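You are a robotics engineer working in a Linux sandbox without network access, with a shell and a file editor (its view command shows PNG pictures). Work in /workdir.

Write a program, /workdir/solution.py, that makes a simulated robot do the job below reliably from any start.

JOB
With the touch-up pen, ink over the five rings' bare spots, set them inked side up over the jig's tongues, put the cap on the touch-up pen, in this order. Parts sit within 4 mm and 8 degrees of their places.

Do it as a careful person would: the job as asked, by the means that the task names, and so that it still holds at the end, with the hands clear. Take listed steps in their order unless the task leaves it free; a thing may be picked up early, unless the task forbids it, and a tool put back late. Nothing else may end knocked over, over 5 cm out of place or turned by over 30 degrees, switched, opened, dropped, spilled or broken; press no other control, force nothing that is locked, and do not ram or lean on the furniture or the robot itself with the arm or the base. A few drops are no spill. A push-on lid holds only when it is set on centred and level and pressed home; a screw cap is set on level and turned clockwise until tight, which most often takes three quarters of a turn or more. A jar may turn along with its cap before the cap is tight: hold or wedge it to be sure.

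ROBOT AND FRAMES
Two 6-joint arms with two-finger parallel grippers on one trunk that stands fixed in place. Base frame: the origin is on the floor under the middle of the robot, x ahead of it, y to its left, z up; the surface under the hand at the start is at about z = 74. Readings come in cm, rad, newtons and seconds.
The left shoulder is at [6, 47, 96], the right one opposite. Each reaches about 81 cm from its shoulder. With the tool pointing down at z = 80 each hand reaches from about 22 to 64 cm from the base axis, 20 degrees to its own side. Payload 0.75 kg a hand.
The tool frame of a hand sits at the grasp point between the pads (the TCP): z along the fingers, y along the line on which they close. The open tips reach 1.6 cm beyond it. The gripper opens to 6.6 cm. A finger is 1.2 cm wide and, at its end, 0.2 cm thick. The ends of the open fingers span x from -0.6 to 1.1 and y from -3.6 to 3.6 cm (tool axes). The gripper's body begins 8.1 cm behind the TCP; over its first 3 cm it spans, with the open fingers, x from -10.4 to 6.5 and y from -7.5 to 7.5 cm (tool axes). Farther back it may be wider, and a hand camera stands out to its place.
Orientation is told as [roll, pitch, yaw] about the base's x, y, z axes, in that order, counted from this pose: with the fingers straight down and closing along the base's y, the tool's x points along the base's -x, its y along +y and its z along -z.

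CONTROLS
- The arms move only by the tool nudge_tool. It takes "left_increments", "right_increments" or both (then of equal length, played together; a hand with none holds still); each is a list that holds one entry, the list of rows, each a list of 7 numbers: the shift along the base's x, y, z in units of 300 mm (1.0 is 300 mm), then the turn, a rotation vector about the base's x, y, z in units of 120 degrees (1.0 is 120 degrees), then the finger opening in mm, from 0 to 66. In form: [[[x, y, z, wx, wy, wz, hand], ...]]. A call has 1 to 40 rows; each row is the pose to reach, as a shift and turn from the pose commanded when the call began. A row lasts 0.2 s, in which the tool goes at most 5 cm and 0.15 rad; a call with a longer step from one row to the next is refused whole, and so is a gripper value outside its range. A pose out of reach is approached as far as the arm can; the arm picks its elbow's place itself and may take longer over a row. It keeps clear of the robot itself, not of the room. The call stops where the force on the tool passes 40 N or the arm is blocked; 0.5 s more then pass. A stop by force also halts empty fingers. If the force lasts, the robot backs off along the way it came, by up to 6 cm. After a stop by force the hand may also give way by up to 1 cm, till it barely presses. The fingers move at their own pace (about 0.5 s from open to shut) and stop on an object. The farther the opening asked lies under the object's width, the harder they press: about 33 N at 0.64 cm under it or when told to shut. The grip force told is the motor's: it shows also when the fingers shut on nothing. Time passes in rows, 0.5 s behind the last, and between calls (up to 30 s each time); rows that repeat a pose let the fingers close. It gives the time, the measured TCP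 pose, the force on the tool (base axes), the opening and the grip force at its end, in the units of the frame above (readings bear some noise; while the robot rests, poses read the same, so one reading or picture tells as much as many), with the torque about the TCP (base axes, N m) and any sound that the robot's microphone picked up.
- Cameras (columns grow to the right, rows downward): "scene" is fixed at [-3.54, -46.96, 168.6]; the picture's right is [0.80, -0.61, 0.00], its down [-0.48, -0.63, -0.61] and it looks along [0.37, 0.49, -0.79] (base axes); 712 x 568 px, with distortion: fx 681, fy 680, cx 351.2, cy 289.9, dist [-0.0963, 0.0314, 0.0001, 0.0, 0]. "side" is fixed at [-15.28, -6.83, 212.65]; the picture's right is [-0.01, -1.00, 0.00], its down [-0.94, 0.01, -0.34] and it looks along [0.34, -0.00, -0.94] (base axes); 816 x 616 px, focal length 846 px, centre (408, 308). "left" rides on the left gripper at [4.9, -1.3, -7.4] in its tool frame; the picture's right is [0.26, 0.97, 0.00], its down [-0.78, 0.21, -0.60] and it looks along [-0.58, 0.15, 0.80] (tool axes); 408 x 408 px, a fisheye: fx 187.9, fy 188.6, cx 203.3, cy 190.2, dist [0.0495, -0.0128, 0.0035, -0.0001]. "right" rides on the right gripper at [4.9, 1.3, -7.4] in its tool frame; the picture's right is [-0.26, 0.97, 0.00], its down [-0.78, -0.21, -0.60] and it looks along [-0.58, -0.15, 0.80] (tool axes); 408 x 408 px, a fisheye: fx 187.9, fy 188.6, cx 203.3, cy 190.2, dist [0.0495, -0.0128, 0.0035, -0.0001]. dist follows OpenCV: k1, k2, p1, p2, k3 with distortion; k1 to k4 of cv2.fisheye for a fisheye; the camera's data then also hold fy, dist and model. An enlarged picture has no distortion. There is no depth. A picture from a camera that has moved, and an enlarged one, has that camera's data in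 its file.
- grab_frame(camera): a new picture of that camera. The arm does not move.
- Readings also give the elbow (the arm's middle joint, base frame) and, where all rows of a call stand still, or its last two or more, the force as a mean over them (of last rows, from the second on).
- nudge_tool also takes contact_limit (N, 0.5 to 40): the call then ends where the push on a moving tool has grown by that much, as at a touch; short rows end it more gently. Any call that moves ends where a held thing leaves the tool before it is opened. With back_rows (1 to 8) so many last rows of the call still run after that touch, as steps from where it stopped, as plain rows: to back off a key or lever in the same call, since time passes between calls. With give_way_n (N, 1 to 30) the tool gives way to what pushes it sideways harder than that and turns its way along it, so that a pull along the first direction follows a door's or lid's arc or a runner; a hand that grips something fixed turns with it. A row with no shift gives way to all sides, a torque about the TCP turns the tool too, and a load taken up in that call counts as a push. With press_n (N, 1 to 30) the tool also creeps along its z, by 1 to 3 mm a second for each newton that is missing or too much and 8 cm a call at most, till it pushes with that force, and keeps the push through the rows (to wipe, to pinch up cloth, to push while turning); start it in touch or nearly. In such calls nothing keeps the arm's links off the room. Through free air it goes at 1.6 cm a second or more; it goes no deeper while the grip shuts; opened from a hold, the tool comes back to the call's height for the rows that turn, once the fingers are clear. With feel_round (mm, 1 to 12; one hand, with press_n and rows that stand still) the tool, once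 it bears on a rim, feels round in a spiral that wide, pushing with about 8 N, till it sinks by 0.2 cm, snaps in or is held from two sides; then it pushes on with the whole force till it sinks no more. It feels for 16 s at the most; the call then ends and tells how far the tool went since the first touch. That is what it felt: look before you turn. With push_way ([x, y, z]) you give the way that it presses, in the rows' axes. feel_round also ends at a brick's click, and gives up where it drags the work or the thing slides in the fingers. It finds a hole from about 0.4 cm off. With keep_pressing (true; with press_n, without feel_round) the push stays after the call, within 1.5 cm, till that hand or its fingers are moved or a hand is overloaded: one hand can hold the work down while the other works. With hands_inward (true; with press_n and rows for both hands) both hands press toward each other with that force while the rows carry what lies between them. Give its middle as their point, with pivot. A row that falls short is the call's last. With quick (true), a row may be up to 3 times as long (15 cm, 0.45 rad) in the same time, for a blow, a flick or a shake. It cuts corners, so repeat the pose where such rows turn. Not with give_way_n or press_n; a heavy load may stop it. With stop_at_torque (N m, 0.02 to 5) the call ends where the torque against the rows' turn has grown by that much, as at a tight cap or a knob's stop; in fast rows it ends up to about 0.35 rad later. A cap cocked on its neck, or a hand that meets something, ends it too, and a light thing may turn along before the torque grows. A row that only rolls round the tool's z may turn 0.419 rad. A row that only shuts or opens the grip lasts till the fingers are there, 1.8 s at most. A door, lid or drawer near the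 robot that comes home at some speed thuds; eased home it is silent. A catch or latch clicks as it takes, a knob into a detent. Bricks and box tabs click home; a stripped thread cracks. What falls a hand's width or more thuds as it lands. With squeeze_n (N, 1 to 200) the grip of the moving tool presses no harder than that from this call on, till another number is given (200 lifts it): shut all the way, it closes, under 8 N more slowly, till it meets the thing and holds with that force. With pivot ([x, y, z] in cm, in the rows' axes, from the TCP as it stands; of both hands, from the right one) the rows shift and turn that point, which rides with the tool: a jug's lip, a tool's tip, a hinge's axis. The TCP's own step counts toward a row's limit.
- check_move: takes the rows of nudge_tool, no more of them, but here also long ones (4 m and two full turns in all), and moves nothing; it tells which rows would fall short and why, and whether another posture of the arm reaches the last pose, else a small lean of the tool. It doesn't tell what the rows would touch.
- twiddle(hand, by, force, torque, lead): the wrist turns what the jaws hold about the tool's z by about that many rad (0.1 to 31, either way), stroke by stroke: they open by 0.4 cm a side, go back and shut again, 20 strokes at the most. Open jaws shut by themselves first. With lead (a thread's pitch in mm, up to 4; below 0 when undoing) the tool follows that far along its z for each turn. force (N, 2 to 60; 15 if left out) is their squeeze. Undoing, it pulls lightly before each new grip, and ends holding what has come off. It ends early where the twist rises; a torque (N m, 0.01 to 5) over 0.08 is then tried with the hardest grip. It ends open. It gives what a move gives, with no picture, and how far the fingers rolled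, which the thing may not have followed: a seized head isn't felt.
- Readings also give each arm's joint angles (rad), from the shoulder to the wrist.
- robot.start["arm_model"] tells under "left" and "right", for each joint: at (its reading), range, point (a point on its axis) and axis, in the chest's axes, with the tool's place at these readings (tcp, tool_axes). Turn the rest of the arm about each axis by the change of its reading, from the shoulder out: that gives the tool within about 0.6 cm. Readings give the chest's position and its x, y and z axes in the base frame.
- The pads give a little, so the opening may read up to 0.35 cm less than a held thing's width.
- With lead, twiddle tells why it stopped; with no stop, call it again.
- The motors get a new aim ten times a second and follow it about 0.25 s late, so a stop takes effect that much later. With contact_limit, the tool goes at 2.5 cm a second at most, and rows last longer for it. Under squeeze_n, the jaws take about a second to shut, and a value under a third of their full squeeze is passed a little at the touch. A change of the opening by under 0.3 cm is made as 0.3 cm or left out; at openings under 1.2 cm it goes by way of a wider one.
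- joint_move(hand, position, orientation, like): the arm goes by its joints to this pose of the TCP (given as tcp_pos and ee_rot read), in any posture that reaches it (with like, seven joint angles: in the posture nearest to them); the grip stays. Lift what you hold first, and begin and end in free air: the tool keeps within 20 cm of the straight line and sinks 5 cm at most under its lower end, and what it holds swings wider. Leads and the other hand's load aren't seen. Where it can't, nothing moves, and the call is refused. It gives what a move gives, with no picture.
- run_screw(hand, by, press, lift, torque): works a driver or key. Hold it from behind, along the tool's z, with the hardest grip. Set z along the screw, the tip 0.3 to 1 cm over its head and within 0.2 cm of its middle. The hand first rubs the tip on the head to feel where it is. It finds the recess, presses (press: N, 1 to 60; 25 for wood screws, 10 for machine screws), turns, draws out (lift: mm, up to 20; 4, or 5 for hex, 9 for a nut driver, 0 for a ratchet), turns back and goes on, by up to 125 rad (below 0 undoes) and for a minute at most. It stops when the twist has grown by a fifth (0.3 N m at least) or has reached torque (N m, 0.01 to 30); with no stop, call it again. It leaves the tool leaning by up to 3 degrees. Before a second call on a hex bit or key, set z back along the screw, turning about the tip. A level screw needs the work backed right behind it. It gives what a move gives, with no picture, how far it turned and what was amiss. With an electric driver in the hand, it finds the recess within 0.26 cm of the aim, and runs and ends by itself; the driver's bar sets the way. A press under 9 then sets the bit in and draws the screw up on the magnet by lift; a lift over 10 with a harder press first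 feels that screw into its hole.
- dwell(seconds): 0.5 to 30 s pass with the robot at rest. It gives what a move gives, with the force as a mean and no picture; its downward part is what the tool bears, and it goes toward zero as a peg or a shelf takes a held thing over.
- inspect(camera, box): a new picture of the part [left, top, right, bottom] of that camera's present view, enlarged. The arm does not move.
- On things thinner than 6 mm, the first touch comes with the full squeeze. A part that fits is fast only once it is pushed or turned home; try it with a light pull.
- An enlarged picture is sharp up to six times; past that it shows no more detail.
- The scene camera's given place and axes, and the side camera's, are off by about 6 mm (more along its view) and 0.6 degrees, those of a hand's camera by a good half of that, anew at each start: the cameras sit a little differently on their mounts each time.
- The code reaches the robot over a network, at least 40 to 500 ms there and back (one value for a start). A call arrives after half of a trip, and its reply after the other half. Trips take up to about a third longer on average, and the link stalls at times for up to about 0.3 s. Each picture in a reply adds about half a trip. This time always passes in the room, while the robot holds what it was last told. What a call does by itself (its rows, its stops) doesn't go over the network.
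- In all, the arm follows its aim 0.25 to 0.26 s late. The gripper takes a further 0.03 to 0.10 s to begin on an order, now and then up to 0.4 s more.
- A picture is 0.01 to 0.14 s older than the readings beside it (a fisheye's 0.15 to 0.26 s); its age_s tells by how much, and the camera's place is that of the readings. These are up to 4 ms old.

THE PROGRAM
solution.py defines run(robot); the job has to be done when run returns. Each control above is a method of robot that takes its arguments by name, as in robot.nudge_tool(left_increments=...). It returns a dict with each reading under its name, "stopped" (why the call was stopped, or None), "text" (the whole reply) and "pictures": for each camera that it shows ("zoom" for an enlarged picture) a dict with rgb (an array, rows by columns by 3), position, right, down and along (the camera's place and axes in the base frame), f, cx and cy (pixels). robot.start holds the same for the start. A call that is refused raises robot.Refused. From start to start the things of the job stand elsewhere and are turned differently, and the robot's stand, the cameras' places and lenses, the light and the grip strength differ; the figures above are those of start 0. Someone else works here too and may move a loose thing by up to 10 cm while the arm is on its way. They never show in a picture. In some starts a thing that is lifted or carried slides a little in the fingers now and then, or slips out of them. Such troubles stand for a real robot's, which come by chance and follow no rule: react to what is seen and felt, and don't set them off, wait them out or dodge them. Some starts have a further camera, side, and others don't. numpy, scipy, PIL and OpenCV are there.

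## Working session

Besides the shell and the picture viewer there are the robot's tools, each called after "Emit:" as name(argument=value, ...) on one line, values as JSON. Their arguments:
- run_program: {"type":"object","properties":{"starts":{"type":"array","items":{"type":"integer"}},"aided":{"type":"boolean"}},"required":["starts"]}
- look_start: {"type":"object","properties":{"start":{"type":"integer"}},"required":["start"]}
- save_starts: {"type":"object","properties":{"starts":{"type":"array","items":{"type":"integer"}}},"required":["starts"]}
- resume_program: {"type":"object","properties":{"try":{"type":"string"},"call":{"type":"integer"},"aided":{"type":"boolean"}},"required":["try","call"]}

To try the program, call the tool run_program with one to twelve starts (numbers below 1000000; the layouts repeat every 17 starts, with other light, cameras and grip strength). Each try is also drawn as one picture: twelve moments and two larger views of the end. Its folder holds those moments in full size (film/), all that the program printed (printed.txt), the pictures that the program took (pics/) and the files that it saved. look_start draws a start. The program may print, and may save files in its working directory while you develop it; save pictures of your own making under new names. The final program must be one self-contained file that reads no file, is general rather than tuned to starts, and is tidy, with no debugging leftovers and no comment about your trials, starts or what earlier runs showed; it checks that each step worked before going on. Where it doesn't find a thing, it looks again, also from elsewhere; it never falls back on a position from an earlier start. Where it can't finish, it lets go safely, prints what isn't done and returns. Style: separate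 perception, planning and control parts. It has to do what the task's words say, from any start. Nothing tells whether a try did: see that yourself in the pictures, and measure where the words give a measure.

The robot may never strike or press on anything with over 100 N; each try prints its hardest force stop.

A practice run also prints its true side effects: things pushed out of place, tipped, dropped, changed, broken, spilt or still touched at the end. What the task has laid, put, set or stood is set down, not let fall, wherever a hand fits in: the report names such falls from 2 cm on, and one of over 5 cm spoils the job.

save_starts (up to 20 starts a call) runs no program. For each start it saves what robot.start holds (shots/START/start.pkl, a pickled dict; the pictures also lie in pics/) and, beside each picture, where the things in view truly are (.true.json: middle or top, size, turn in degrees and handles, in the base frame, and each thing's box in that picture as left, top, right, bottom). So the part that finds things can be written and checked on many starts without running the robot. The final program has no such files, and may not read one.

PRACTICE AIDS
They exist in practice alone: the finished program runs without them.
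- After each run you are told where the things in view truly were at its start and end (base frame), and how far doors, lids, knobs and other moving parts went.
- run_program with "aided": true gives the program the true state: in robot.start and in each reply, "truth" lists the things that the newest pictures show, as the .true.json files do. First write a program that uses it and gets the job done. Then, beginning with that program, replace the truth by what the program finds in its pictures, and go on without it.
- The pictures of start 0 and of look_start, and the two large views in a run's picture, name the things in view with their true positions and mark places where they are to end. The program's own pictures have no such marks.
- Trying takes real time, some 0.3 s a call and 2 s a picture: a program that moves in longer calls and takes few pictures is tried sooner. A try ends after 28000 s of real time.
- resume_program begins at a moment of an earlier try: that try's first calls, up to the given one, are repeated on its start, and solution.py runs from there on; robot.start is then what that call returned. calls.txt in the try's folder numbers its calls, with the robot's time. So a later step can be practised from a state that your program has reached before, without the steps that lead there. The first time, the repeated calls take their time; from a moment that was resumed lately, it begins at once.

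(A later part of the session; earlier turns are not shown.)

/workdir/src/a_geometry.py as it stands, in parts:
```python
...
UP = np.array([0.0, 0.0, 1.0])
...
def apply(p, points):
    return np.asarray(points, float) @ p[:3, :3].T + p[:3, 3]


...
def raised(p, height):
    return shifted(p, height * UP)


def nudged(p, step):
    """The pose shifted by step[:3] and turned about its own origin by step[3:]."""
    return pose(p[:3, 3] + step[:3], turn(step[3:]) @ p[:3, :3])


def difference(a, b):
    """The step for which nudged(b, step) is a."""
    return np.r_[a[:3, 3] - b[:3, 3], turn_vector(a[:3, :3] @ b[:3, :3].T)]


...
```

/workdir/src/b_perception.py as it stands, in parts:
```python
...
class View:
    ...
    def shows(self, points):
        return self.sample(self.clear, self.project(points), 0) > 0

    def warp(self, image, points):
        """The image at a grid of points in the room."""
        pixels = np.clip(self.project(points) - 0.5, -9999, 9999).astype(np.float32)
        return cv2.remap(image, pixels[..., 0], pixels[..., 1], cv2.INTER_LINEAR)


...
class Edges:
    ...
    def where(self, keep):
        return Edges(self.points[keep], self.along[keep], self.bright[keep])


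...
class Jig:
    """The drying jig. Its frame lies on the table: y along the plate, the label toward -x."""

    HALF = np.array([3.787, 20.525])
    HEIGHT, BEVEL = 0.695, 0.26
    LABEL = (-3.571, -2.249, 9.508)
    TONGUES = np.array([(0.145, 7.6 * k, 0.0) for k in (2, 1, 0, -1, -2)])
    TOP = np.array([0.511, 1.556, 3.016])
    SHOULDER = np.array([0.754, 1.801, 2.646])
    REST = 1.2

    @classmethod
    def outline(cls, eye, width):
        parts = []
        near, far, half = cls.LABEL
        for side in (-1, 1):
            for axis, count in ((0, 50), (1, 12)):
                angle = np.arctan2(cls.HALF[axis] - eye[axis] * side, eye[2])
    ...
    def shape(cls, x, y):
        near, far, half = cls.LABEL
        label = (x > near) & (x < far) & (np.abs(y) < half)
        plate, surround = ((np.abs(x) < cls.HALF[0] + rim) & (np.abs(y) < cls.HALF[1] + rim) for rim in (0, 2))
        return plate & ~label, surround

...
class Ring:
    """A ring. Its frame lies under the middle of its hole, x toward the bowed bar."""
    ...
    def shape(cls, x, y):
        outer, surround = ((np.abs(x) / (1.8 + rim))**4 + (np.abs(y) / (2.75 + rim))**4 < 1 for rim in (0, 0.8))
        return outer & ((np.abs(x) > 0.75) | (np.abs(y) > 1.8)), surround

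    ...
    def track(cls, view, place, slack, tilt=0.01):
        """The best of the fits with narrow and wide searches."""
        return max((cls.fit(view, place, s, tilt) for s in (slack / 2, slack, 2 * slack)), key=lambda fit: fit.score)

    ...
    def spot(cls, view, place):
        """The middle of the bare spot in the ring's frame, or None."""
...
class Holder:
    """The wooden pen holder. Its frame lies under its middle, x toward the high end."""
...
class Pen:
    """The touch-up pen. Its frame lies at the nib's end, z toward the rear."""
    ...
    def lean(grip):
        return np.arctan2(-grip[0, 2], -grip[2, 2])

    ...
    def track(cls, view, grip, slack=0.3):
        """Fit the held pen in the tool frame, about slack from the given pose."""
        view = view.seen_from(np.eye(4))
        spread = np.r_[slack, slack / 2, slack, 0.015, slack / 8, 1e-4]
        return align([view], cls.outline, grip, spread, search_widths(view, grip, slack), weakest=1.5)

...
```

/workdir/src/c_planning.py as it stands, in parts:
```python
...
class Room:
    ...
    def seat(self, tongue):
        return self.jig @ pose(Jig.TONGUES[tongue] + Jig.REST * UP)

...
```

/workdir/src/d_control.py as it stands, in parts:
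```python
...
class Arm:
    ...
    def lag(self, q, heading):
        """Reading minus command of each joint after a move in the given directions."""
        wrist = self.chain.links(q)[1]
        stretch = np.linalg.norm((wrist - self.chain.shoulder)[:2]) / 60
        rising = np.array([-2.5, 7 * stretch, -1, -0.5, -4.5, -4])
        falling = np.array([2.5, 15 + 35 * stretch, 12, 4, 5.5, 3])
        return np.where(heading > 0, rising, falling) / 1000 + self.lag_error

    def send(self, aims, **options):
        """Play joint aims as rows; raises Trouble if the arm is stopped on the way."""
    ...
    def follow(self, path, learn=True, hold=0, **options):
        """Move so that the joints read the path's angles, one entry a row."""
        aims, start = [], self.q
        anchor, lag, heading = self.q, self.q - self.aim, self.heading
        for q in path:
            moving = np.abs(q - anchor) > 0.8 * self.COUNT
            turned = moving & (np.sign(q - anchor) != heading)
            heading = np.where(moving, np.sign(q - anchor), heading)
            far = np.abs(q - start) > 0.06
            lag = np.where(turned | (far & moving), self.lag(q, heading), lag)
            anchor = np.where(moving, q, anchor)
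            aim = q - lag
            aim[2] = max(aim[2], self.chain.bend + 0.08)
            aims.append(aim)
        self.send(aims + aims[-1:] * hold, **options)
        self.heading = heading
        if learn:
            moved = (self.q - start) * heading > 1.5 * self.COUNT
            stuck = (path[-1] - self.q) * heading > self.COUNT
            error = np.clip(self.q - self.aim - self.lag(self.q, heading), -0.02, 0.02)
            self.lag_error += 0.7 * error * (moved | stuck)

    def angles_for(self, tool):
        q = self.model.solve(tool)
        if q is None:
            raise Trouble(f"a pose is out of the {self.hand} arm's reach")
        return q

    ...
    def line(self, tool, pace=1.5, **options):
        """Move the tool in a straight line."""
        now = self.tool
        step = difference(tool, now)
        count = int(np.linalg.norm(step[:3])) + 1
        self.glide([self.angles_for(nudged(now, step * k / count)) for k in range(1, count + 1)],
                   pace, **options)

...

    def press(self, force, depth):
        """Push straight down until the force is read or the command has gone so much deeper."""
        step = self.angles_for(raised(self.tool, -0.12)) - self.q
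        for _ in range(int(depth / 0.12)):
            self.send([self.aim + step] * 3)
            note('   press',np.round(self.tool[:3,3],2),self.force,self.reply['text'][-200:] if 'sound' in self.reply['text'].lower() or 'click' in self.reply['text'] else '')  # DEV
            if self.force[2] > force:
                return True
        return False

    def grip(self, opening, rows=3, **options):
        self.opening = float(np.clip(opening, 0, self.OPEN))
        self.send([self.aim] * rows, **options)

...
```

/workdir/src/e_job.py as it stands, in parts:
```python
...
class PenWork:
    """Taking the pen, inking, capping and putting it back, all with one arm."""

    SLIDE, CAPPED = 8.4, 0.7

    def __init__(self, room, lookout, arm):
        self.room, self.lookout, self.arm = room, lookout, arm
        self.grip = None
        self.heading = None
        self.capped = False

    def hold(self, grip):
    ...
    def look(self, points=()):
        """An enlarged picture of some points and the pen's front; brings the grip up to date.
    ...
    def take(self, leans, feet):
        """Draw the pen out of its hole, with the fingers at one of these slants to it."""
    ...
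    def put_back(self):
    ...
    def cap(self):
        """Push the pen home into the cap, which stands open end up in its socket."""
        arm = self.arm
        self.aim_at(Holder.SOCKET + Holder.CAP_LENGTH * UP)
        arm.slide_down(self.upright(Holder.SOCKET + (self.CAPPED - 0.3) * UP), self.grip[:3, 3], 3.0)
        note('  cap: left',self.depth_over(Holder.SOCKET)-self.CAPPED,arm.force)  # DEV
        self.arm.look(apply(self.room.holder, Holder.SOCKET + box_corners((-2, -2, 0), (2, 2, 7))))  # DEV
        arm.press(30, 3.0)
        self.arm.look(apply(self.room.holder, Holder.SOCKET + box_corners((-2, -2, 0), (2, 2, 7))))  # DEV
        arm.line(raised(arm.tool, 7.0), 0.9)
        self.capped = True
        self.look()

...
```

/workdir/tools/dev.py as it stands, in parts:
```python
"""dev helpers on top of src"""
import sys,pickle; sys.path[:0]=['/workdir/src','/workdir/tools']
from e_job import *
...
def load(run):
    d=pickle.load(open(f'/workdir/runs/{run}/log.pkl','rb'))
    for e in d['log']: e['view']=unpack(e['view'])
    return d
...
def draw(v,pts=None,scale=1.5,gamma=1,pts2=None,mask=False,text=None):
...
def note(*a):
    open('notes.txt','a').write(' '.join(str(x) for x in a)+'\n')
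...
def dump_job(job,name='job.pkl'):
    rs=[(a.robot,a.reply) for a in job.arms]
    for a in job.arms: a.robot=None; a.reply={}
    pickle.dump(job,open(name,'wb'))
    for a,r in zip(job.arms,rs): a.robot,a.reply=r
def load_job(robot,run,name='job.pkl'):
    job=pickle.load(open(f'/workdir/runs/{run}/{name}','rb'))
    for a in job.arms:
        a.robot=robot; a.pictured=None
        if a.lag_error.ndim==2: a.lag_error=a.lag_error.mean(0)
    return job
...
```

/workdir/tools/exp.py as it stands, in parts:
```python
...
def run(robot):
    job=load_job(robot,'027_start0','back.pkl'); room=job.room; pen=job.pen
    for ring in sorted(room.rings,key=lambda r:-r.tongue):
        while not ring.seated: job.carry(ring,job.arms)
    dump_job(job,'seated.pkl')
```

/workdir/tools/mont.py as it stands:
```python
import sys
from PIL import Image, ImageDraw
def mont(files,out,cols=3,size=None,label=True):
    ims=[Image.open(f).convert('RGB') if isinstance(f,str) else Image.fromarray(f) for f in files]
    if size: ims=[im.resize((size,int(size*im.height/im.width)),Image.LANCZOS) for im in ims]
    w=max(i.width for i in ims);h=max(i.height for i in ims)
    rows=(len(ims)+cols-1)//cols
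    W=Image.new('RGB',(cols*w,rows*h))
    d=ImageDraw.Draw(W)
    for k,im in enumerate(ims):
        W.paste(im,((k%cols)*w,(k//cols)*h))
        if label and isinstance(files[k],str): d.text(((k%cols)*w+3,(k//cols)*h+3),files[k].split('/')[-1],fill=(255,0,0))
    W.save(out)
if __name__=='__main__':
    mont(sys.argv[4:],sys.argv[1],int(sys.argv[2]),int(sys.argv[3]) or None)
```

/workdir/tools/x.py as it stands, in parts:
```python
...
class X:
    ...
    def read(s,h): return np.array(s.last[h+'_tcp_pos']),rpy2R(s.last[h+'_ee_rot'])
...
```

View /tmp/m.png

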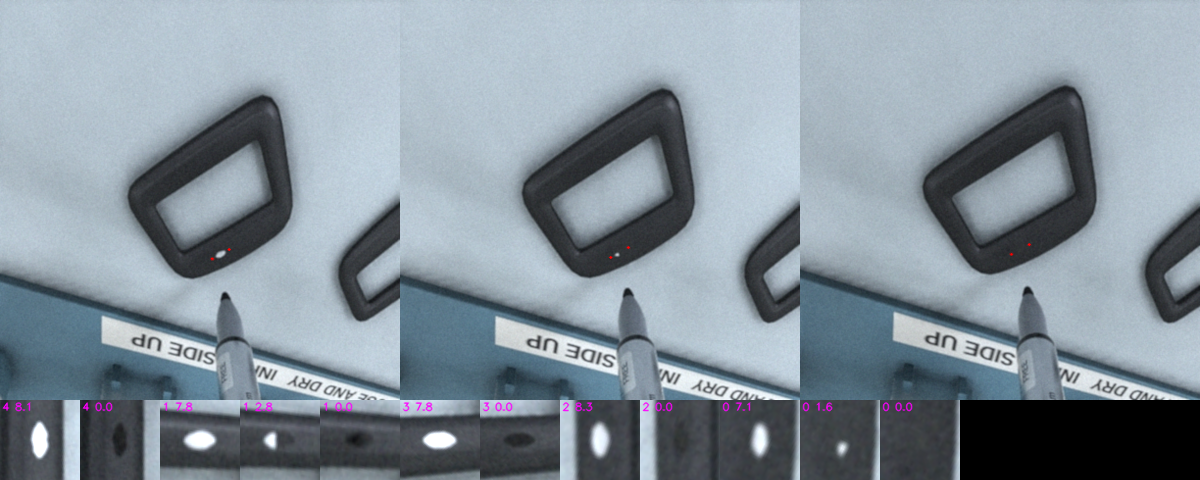

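```bash
cd /workdir; rm -f /tmp/m.png; cat > /tmp/t1.py <<'EOF'
import sys; sys.path.insert(0,'/workdir/tools')
from dev import *
job=load_job(None,'027_start0','inked.pkl')
ims=[]
def crop(v,p,r,text):
    g=np.stack(np.meshgrid(np.linspace(-.6,.6,100),np.linspace(.6,-.6,100),[0]),-1)[:,:,0]+r.spot
    im=np.clip(v.warp(v.rgb,apply(p,g))*1.5,0,255).astype(np.uint8); cv2.putText(im,text,(2,10),0,.35,(255,0,255),1,cv2.LINE_AA); return im
L=load('027_start0')['log']+load('028_start0')['log']
for r in job.room.rings:
    row=[]
    for e in L:
        v=e['view']
        if not (e['t'] is None or e['t']>195): continue
        for p in (r.pose,raised(job.room.seat(r.tongue),.6)):
            if not v.shows(apply(p,r.spot[None]))[0] or 'draw' in e['tag']: continue
            f=Ring.track(v,p,.3)
            if f.score>.75 and f.count>40: row.append(crop(v,f.pose,r,'%d t%d'%(r.tongue,e['t'] or 0)))
    row=row[-12:]; ims+=row+[row[0]*0]*(12-len(row))
mont(ims,'/tmp/m.png',12)
EOF
python /tmp/t1.py
```

```text
(no output)
```

View /tmp/m.png

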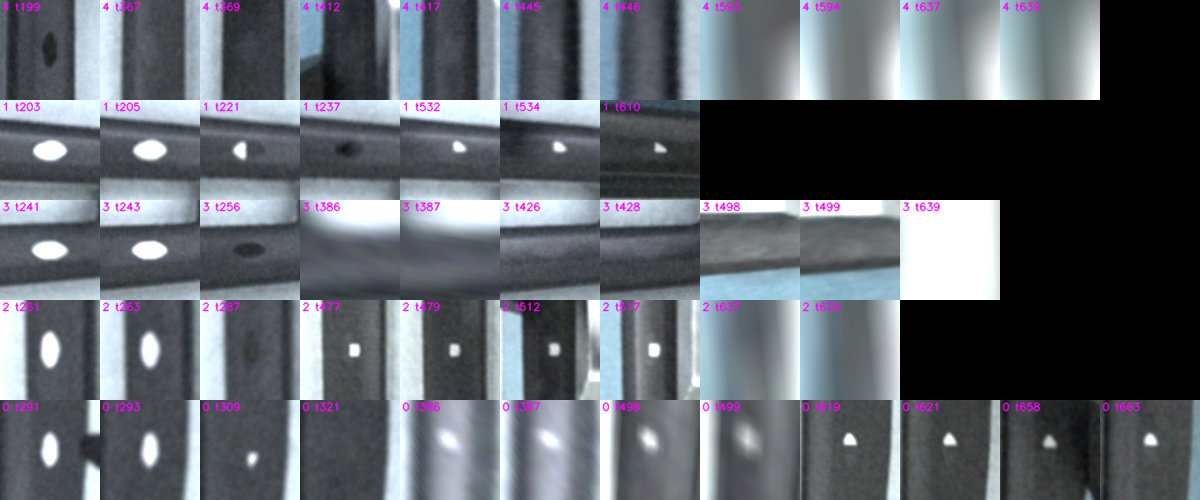

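```bash
cd /workdir; tail -1 runs/028_start0/calls.txt; sed -i 's/    REST = 1.2/    REST = 1.78/' src/b_perception.py; cat > tools/exp.py <<'EOF'
from dev import *
@runner
def run(robot):
    job=load_job(robot,'028_start0','seated.pkl'); room=job.room; pen=job.pen
    for a in job.arms: a.reply={}
    pen.take((12,20,30),[Holder.HOLE,Holder.SOCKET+.7*UP]); dump_job(job,'pen2.pkl'); note('taken',pen.arm.reply['time_s'],np.degrees(Pen.lean(pen.grip)),pen.grip[:3,3])
    pen.cap(); dump_job(job,'capped.pkl'); note('capped',pen.arm.reply['time_s'])
EOF
```

```text
540 663.1 s inspect
```

Emit:
resume_program(try="028_start0", call=540)

```text
start 0: the program ran to its end; ended at 735 s after 61 calls; force stops 0; side effects: tu holder was pushed out of place; tu pen is still touched; picture: runs/029_start0/film.png
truly, at the start (base frame, cm): touch-up pen middle [40.3, -33.3, 81.7], turned -101.0 degrees; drying jig middle [43.4, 4.0, 75.5], turned -90.0 degrees; coated ring middle [32.3, 22.8, 74.2], turned -115.0 degrees; coated ring middle [33.2, -17.9, 74.2], turned -4.0 degrees; coated ring middle [33.6, 5.6, 74.2], turned 152.0 degrees; coated ring middle [26.1, -3.3, 74.2], turned -51.0 degrees; coated ring middle [26.0, -19.6, 74.2], turned -13.0 degrees; pen holder middle [41.1, -30.1, 77.3], turned -101.0 degrees; pen cap middle [41.6, -27.2, 76.5], turned -101.0 degrees; ring bundle middle [39.6, -64.0, 76.1], turned -75.0 degrees
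truly, at the end (base frame, cm): touch-up pen middle [42.9, -26.6, 89.2], turned -105.0 degrees; drying jig middle [43.4, 4.0, 75.5], turned -90.0 degrees; coated ring middle [43.7, 18.0, 76.2], turned -90.0 degrees; coated ring middle [43.6, 12.2, 76.4], turned -89.0 degrees; coated ring middle [43.7, 3.9, 76.0], turned -90.0 degrees; coated ring middle [43.6, -3.6, 76.0], turned -91.0 degrees; coated ring middle [43.7, -11.2, 76.0], turned -90.0 degrees; pen cap middle [41.6, -27.3, 83.4], turned -108.0 degrees; pen holder middle [40.1, -28.4, 77.3], turned -68.0 degrees; lot basket middle [69.6, -38.0, 77.5], turned -86.0 degrees; raw slider middle [28.9, 74.5, 76.5], turned -90.0 degrees; raw rectangle ring middle [33.2, 74.5, 76.5], turned -90.0 degrees; raw d-ring middle [37.5, 74.5, 76.6], turned -90.0 degrees; raw rectangle ring middle [41.8, 74.5, 76.5], turned -90.0 degrees; casting holder middle [39.6, 74.5, 74.8], turned -90.0 degrees; raw slider middle [46.1, 74.5, 76.5], turned -90.0 degrees
truly, parts that move: tray left inner wall turns from 90 (shut) to 0 (open) degrees: 0 at the start, 0 to 0 on the way, 0 at the end; tray left wall top turns from 90 (shut) to 0 (open) degrees: 0 at the start, 0 to 0 on the way, 0 at the end; tray left outer wall turns from 90 (shut) to 0 (open) degrees: 0 at the start, 0 to 0 on the way, 0 at the end
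```

```bash
cd /workdir; tr -s ' ' < runs/029_start0/notes.txt | cut -c1-220; rm -f /tmp/m.png; cat > /tmp/t1.py <<'EOF'
import sys; sys.path.insert(0,'/workdir/tools')
from dev import *
L=load(sys.argv[1])['log'][int(sys.argv[2]):][:int(sys.argv[3])]
mont([draw(e['view'],scale=300/e['view'].rgb.shape[0],gamma=.8,text=e['tag'][-28:]) for e in L],'/tmp/m.png',4)
EOF
cp /tmp/t1.py tools/show.py; python tools/show.py 029_start0 -8 8
```

```text
 holder 0.95 95 [ 1.6 -1.1 1.3 -0. 0. -0.3]
 holder 0.88 60 [-1.5 0.5 -1.1 0. -0. 0.1]
taken 681.5 9.785384305192341 [1.62 0.05 8.13]
 holder 0.98 113 [ 1. -0.1 0.2 0. 0. -0.1]
 holder 0.98 113 [-0. -0.3 0.1 0. 0. 0. ]
 slide [ 0.2 -1.4 37.3] [-2.3 -1.7 0.5]
 slide [-0.3 -0. 33.8] [-2.7 -0.5 0.3]
 slide [-0.8 -1. 30.1] [-0.8 -0.5 0. ]
 slide [-1.7 -1.4 26.1] [-0.5 1.2 2.2]
 slide [ 1. 1.1 23.9] [ 0.9 -0.1 1.8]
 slide [-0.4 0.1 19.9] [0.6 0. 0.7]
 slide [-1. -0.3 17. ] [-0.2 0.2 1.8]
 slide [-0.1 0.4 13.7] [-0.2 0.9 1.7]
 slide [-1. -0.6 10. ] [-2.6 -2.3 0.6]
 slide [0.2 0.1 8.2] [0.7 1.4 5.6]
 slide [0.5 0.1 7.4] [-0.9 0.3 9.1]
 cap: left 0.4402268582161828 [-0.9 0.3 9.1]
 press [ 42.17 -26.88 83.84] [-1.1 0.6 10.8] 
 press [ 42.2 -26.77 83.77] [-3. -0.1 13. ] 
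 press [ 42.27 -26.74 83.79] [-1.2 -0.7 14.5] 
 press [ 42.27 -26.74 83.79] [-1.8 0.3 14.5] 
 press [ 42.35 -26.69 83.81] [-3. -1.4 16.9] 
 press [ 42.39 -26.67 83.78] [-1.5 0.3 18. ] 
 press [ 42.49 -26.61 83.8 ] [-1.6 -0.2 18.4] 
 press [ 42.49 -26.64 83.78] [-2. 0.1 20.3] 
 press [ 42.61 -26.58 83.8 ] [-1.4 -0.1 18.6] 
 press [ 42.68 -26.54 83.82] [-1.2 0.4 20.9] 
 press [ 42.69 -26.53 83.74] [-1.9 -0.5 21.6] 
 press [ 42.78 -26.48 83.77] [ 0.3 -0.4 21.1] 
 press [ 42.76 -26.49 83.72] [-0.7 0.3 22.8] 
 press [ 42.91 -26.41 83.76] [ 0.6 0.9 22.5] 
 press [ 42.86 -26.44 83.63] [ 0.3 1.5 23.7] 
 press [ 42.97 -26.36 83.66] [ 0.9 1.6 27.2] 
 press [ 43.02 -26.38 83.59] [ 1.5 1.9 25.8] 
 press [ 43.03 -26.32 83.56] [ 0.5 1.6 26.1] 
 press [ 43.05 -26.31 83.57] [ 2.2 1.2 27. ] 
 press [ 43.17 -26.25 83.6 ] [ 0.3 1.6 27.5] 
 press [ 43.22 -26.22 83.58] [ 2.2 1.3 27.2] 
 press [ 43.22 -26.22 83.58] [ 1.6 1.8 28.5] 
 press [ 43.32 -26.16 83.53] [ 1.3 2.3 28. ] 
 press [ 43.34 -26.15 83.53] [ 1. -0.4 28.5] 
 press [ 43.43 -26.1 83.48] [ 2.2 2.5 30. ] 
capped 734.9
```

View /tmp/m.png

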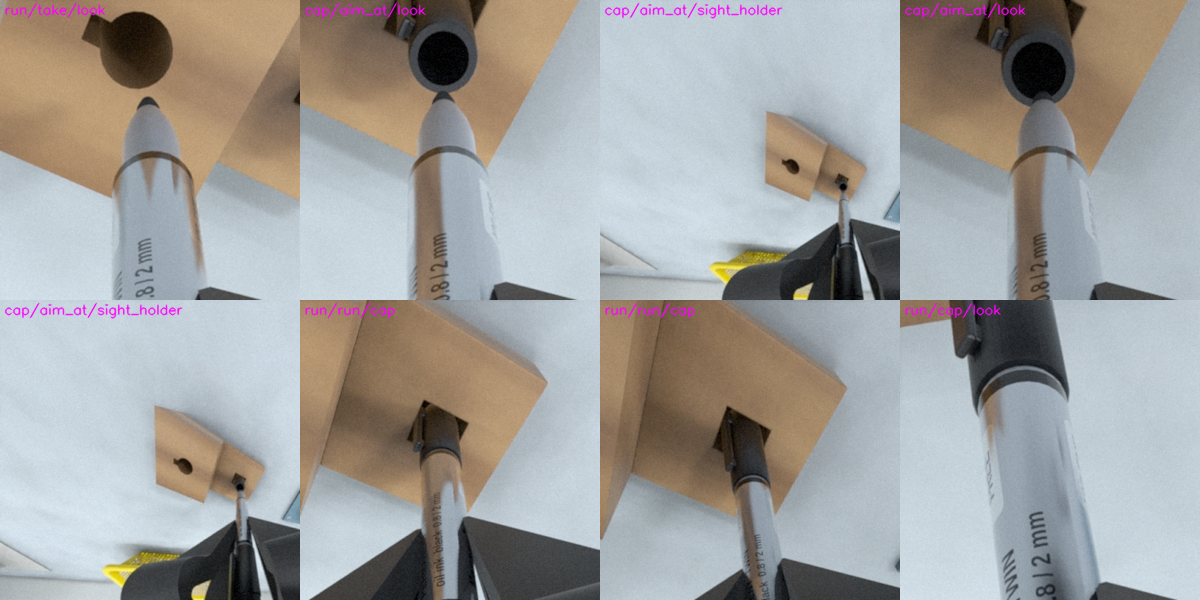

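View /workdir/runs/029_start0/film.png

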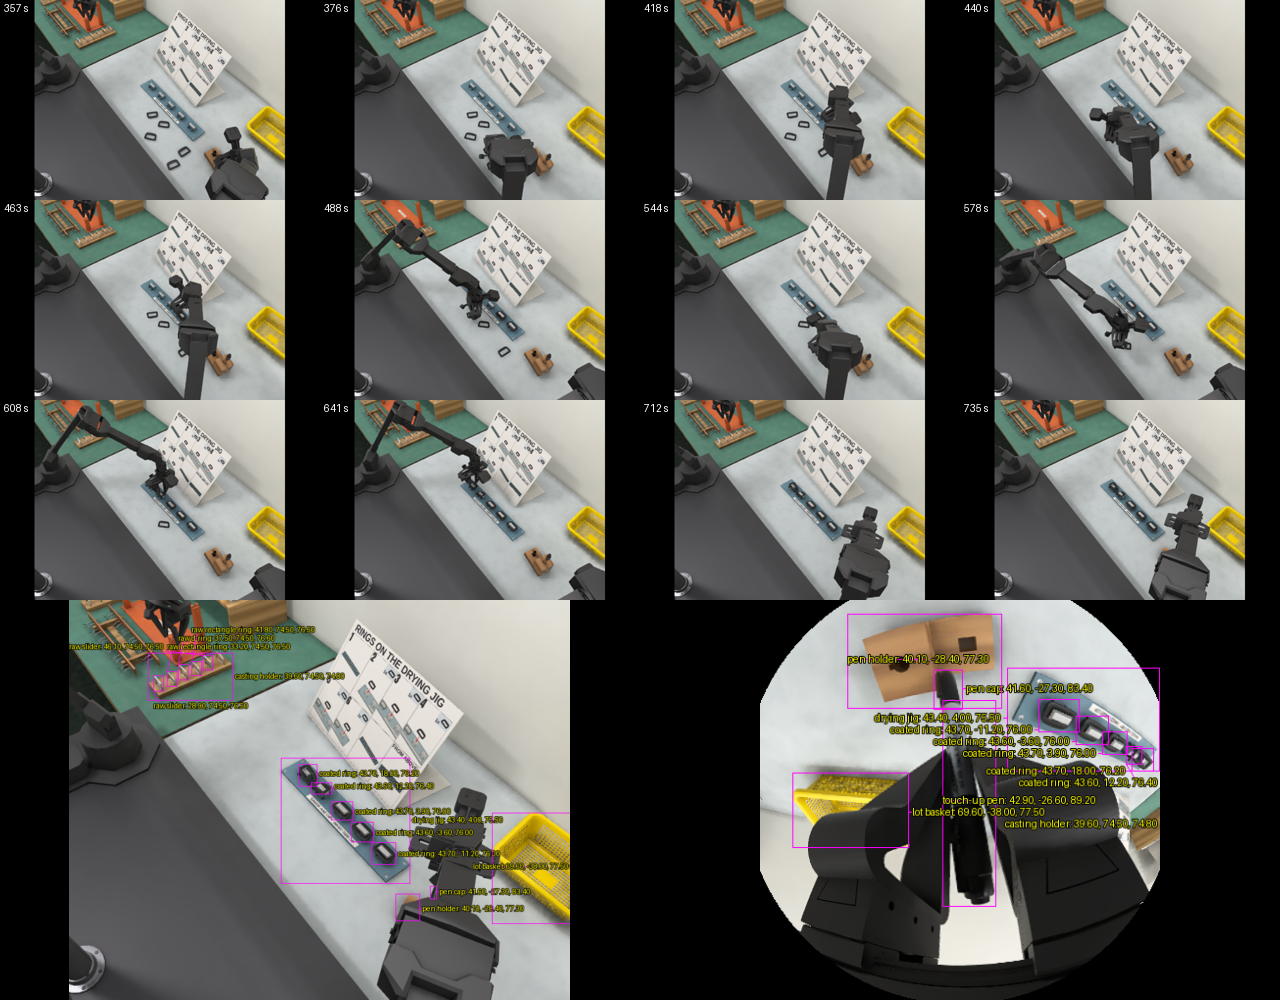

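```bash
cd /workdir; python - <<'EOF'
p='src/d_control.py'; s=open(p).read()
a=s.index('    def press('); b=s.index('    def grip(')
s=s[:a]+'''    def press(self, force):
        """Push straight down until the force is read, steering against the joints' give; then ease off."""
        goal, rest = self.tool, self.aim
        q0=self.q.copy(); lag0=self.q-self.aim  # DEV
        for _ in range(45):
            step = 0.8 * difference(goal, self.tool)
            step[2] = -0.12
            self.send([self.aim + self.angles_for(nudged(self.tool, step)) - self.q] * 3)
            note('   press',np.round(10*difference(self.tool,goal)*[1,1,1,5.7,5.7,5.7],1),self.force,np.round(1000*(self.q-self.aim-lag0)).astype(int),[k for k in self.reply if 'sound' in k or 'heard' in k])  # DEV
            open('texts.txt','a').write(self.reply['text']+'\\n=====\\n')  # DEV
            if self.force[2] > force:
                break
        reached = self.force[2] > force
        self.send(np.linspace(self.aim, rest, 6)[1:])
        self.heading = np.zeros(6)
        return reached

'''+s[b:]
s=s.replace('''        return np.where(heading > 0, rising, falling) / 1000 + self.lag_error''','''        return (rising + falling + heading * (rising - falling)) / 2000 + self.lag_error''')
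s=s.replace('''        anchor, lag, heading = self.q, self.q - self.aim, self.heading
''','''        anchor, heading = self.q, self.heading
        lag = np.where(heading == 0, self.lag(self.q, 0), self.q - self.aim)
''')
open(p,'w').write(s)
p='src/e_job.py'; s=open(p).read()
s=s.replace("SLIDE, CAPPED = 8.4, 0.7","SLIDE, CAPPED = 8.4, 1.0")
s=s.replace('''        arm.press(30, 3.0)
''','''        tool = arm.tool
        arm.press(30)
        note('  after',np.round(10*difference(arm.tool,tool)*[1,1,1,5.7,5.7,5.7],1),arm.force)  # DEV
''')
s=s.replace('''        arm.line(raised(arm.tool, 7.0), 0.9)
        self.capped = True''','''        arm.line(raised(tool, 7.0), 0.9)
        self.capped = True''')
open(p,'w').write(s)
EOF
cat > tools/exp.py <<'EOF'
from dev import *
@runner
def run(robot):
    job=load_job(robot,'025_start0','survey.pkl'); room=job.room; pen=job.pen
    for a in job.arms: a.reply={}
    pen.take((12,20,30),[Holder.HOLE,Holder.SOCKET+1.0*UP]); dump_job(job,'pen2.pkl'); note('taken',pen.arm.reply['time_s'],np.degrees(Pen.lean(pen.grip)),pen.grip[:3,3])
    pen.cap(); dump_job(job,'capped.pkl'); note('capped',pen.arm.reply['time_s'])
    pen.put_back()
    pen.arm.look(apply(room.holder,1.1*Holder.CORNERS))
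EOF
```

```text
(no output)
```

Emit:
resume_program(try="025_start0", call=58)

```text
start 0: the program crashed; ended at 254 s after 104 calls; force stops 0; side effects: tu pen is still touched; tu pen does not stay where it was left; picture: runs/030_start0/film.png
truly, at the start (base frame, cm): touch-up pen middle [40.3, -33.3, 81.7], turned -101.0 degrees; drying jig middle [43.4, 4.0, 75.5], turned -90.0 degrees; coated ring middle [32.3, 22.8, 74.2], turned -115.0 degrees; coated ring middle [33.2, -17.9, 74.2], turned -4.0 degrees; coated ring middle [33.6, 5.6, 74.2], turned 152.0 degrees; coated ring middle [26.1, -3.3, 74.2], turned -51.0 degrees; coated ring middle [26.0, -19.6, 74.2], turned -13.0 degrees; pen holder middle [41.1, -30.1, 77.3], turned -101.0 degrees; pen cap middle [41.6, -27.2, 76.5], turned -101.0 degrees; ring bundle middle [39.6, -64.0, 76.1], turned -75.0 degrees
truly, at the end (base frame, cm): touch-up pen middle [26.6, 13.1, 94.7], turned -70.0 degrees; drying jig middle [43.4, 4.0, 75.5], turned -90.0 degrees; coated ring middle [32.3, 22.8, 74.2], turned -115.0 degrees; coated ring middle [33.2, -17.9, 74.2], turned -4.0 degrees; coated ring middle [33.6, 5.6, 74.2], turned 152.0 degrees; coated ring middle [26.1, -3.3, 74.2], turned -51.0 degrees; coated ring middle [26.0, -19.6, 74.2], turned -13.0 degrees; pen cap middle [28.3, 16.0, 89.8], turned -73.0 degrees; raw slider middle [28.9, 74.5, 76.5], turned -90.0 degrees; raw rectangle ring middle [33.2, 74.5, 76.5], turned -90.0 degrees; raw d-ring middle [37.5, 74.5, 76.6], turned -90.0 degrees; raw rectangle ring middle [41.8, 74.5, 76.5], turned -90.0 degrees; casting holder middle [39.6, 74.5, 74.8], turned -90.0 degrees; raw slider middle [46.1, 74.5,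 76.5], turned -90.0 degrees; drying leaflet middle [65.4, 16.3, 87.3], turned -97.0 degrees; raw rectangle ring middle [50.4, 74.5, 76.5], turned -90.0 degrees
truly, parts that move: tray left inner wall turns from 90 (shut) to 0 (open) degrees: 0 at the start, 0 to 0 on the way, 0 at the end; tray left wall top turns from 90 (shut) to 0 (open) degrees: 0 at the start, 0 to 0 on the way, 0 at the end; tray left front ear turns from 90 (shut) to 0 (open) degrees: 0 at the start, 0 to 0 on the way, 0 at the end; tray left outer wall turns from 90 (shut) to 0 (open) degrees: 0 at the start, 0 to 0 on the way, 0 at the end
Traceback (most recent call last):
  File "/workdir/tools/dev.py", line 92, in run
    try: go(robot)
         ~~^^^^^^^
  File "/workdir/tools/exp.py", line 8, in run
    pen.put_back()
    ~~~~~~~~~~~~^^
  File "/workdir/src/e_job.py", line 272, in put_back
    self.aim_at(Holder.HOLE * (1, 1, 0) + Holder.HIGH * UP)
    ~~~~~~~~~~~^^^^^^^^^^^^^^^^^^^^^^^^^^^^^^^^^^^^^^^^^^^^
  File "/workdir/src/e_job.py", line 261, in aim_at
    self.sight_holder()
    ~~~~~~~~~~~~~~~~~^^
  File "/workdir/src/e_job.py", line 213, in sight_holder
    self.lookout.find_holder(self.lookout.sweep(room.holder, [arm]))
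    ~~~~~~~~~~~~~~~~~~~~~~~~^^^^^^^^^^^^^^^^^^^^^^^^^^^^^^^^^^^^^^^^
  File "/workdir/src/e_job.py", line 129, in find_holder
    raise Trouble("the pen holder was not found")
d_control.Trouble: the pen holder was not found
```

```bash
cd /workdir; tr -s ' ' < runs/030_start0/notes.txt | cut -c1-220; head -c 700 runs/030_start0/texts.txt; grep -i -c 'click\|sound\|hear' runs/030_start0/texts.txt; rm -f /tmp/m.png; python tools/show.py 030_start0 -8 8
```

```text
 holder 0.95 95 [ 0.1 0.6 -0.7 -0.1 0. -0. ]
 holder 0.86 60 [ 0.5 0.8 0.2 0. -0. 0. ]
taken 146.8 10.742754112788676 [ 1.84 -0. 8.11]
 holder 0.99 114 [-1.4 -1.9 -1.2 0. 0. -0.2]
 holder 0.97 112 [ 0.7 0.7 1.3 0. -0. 0. ]
 slide [ 0.9 -1.1 32.9] [-2.8 -1.3 1.3]
 slide [ 1.5 1. 30.4] [-3.4 -0.8 0.8]
 slide [-2.5 0.5 27.2] [0.8 0.1 1.2]
 slide [-2.8 -2. 22.7] [-0.5 -0.3 -0.2]
 slide [ 2.1 0.3 21.3] [ 0. -0.2 1.3]
 slide [ 1. 0.5 18.2] [-0.6 -0.3 0.7]
 slide [ 0.3 0.1 15.7] [1.3 1.1 1.3]
 slide [-0.8 -1.2 12.1] [1.2 0.9 1.6]
 slide [-1.6 -1.1 7.7] [-2.8 -1.7 1. ]
 slide [1.2 0.9 6.1] [ 0.1 -0.1 2. ]
 slide [0.5 0.6 4.6] [0.2 0.1 5.3]
 cap: left 0.16275354775258855 [0.2 0.1 5.3]
 press [ 0.9 0.5 0.2 0.1 -0.2 -0. ] [ 0.5 -0.5 8.2] [ 0 -3 -1 0 -1 0] []
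 press [ 0.6 0.4 -0.6 -0. -0.2 -0. ] [-1. -0.7 10.3] [ 1 -3 -2 -3 -2 3] ['heard']
 press [ 0.3 0.2 -1.1 -0. -0.2 -0. ] [-0.1 0.6 12.4] [ 2 -5 -1 -5 -3 6] []
 press [ 0.2 0.4 -1.1 0. -0.2 0.1] [-0.7 -0.5 14.7] [ 3 -8 -1 -6 -3 5] []
 press [ 0.8 0.4 -1. 0.1 -0.3 0.1] [-2.9 -1.9 14. ] [ 2 -11 -1 -6 -5 3] []
 press [ 0.8 0.4 -1. 0.1 -0.3 0.1] [-1.4 0.2 16.4] [ 2 -13 -1 -6 -7 2] []
 press [ 0.8 0.4 -1. 0.2 -0.3 -0. ] [-1.3 -0.2 16.1] [ 2 -16 -1 -6 -9 2] []
 press [ 0.8 0.5 -1. 0.3 -0.2 0.1] [ 0. -0.7 17.9] [ 0 -19 -1 1 -12 -7] []
 press [ 0.8 0.4 -1. 0.2 -0.3 -0. ] [ 0.3 0.4 19. ] [ 1 -21 -1 0 -14 -5] []
 press [ 0.8 0.4 -1. 0.2 -0.3 -0. ] [-0.5 0.1 19.5] [ 1 -24 -1 0 -16 -5] []
 press [ 0.4 0.1 -0.7 -0. -0.1 0. ] [-0.3 -0.4 17.4] [ 1 -27 -4 -1 -11 -5] []
 press [ 0.1 -0.1 -1.6 -0.1 0. 0. ] [-1.6 -1.1 19.3] [ 1 -27 -5 -2 -8 -5] []
 press [ 0.5 0.1 -1.5 -0. -0.1 0. ] [-1. -0.8 23. ] [ 1 -29 -7 -3 -5 -5] []
 press [ 1.2 0.5 -1.3 0.1 -0.3 0. ] [-0.1 -0.3 23.9] [ 1 -31 -9 -4 -6 -5] []
 press [ 1.1 0.3 -1.8 0.1 -0.4 -0.3] [ 0.3 -0.4 26.3] [ 2 -32 -9 -9 -10 5] []
 press [ 0.8 0.8 -1.8 0.1 -0.3 0.1] [ 1.1 0.8 27.1] [ 3 -35 -9 -9 -12 3] []
 press [ 0.7 0.9 -1.8 0.1 -0.3 0.2] [ 1.1 -0.1 26.8] [ 3 -37 -10 -9 -14 1] []
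 press [ 0.8 0.8 -1.8 0.2 -0.3 -0.2] [ 1.3 0.2 27.1] [ 4 -39 -10 -10 -16 7] []
 press [ 0.5 0.6 -1.8 0.4 -0. -0.1] [ 0.1 -0.8 27.7] [ 2 -42 -11 -1 -16 0] []
 press [-0.9 -0.6 -2.5 0.1 0.3 -0.2] [-0.2 0.4 27.5] [ 0 -44 -9 3 -11 -1] []
 press [-0.7 -0.9 -2.6 -0.2 0.1 0.2] [ 0.2 -0.1 29.6] [ 1 -48 -9 -1 -5 -2] []
 press [-0.4 -0.7 -2.5 -0.2 -0. 0.2] [-2.8 -0.2 29.4] [ 1 -52 -8 -3 -2 -4] []
 press [ 1.6 0.7 -3.2 0.2 -0.5 -0. ] [-0.1 0.6 29. ] [ 1 -52 -7 -4 -12 -2] []
 press [ 1.7 1.2 -3.1 0.4 -0.6 0. ] [ 0. -1.4 28.8] [ 1 -55 -7 -2 -20 -4] []
 press [ 0.5 0.5 -4.2 0.2 -0.2 0. ] [-0.6 -0.5 29.3] [ 1 -55 -7 0 -21 -6] []
 press [-1.1 -0.3 -5.7 -0.1 0.3 0. ] [-1.4 -0.9 27.9] [ 1 -55 -7 1 -14 -7] []
 press [-1.6 -0.9 -8.2 -0.4 0.6 0.1] [-2.5 -1. 29.9] [ 1 -52 -9 1 -5 -9] []
 press [ 0.8 0.4 -8.9 0.1 -0. -0.2] [-1.4 -0.4 29.1] [ 1 -51 -11 0 -7 -5] []
 press [ 1.2 0.7 -9.6 0.1 -0.1 -0.2] [ 0.4 0.2 29.1] [ 1 -50 -15 0 -7 -2] []
 press [ 1.1 0.6 -10.2 0.2 -0.2 -0.2] [ 0.9 1.2 28.8] [ 1 -51 -15 0 -10 0] []
 press [ 0.9 -0. -10.6 -0.1 -0.4 0.1] [ 1.5 0.6 27.4] [ 2 -53 -15 -7 -13 3] []
 press [ 0.9 -0. -10.6 -0.1 -0.4 0.1] [ 1.1 0.4 28.9] [ 3 -56 -15 -13 -14 6] []
 press [ -0.8 0.1 -12.9 0. 0.3 -0.2] [-0.1 -1.2 29.2] [ 2 -53 -15 -8 -11 7] []
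 press [ -1.5 -0.6 -14.8 -0. 0.6 0.3] [-0.9 -1. 29.1] [ 0 -52 -15 0 -4 -7] []
 press [ 0.7 0.2 -15.9 0.3 -0.1 -0. ] [-0.1 0.8 29.5] [ -1 -52 -15 4 -10 -10] []
 press [ 0.8 -0.1 -17. 0.2 -0.2 -0.1] [ 1.3 1. 29.7] [ -3 -52 -13 6 -15 -12] []
 press [ 0.4 -0.3 -17.5 -0.1 -0.4 -0.1] [ 0.5 0.6 29. ] [ -1 -55 -11 -2 -19 -4] []
 press [ 0.1 -0.5 -17.6 -0.1 -0.3 -0.1] [ 1.8 -0.3 33.3] [ -1 -59 -9 -8 -19 2] []
 after [ -6.5 -3.6 -17.5 -1.2 2. -0. ] [ 1.2 0.9 -1.6]
capped 220.7
 holder 0.29 28 [-1.4 -3.1 -1.4 -0.1 0. -0.2]
time_s: 169.8
left_tcp_pos: [29.41, 52.31, 104.7]
left_ee_rot: [-0.01, -0.004, 0.175]
left_wrist_force: [1.0, 1.3, 0.9]
left_mean force: [0.7, 0.09, -0.09]
left_torque: [0.02, -0.01, 0.0]
left_gripper_width: 6.6
left_grasp_force: 0.0
left_joint angles: [-0.232, -0.393, 0.0, 2.007, 0.01, 1.525, -0.059]
left_elbow: [0.22, 45.62, 125.98]
right_tcp_pos: [42.15, -27.11, 83.71]
right_ee_rot: [-0.021, -0.166, 0.552]
right_wrist_force: [0.5, -0.5, 8.2]
right_mean force: [-0.16, -0.56, 6.83]
right_torque: [-0.11, 0.14, -0.04]
right_gripper_width: 1.05
right_grasp_force: 33.1
right_joint angles: [0.51, 0.314, 0.0, 1.953, -0.023, 0.707, -0.024]
right_elbow: [19.11, -39.71, 122.7]
right joints allow a t1
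```

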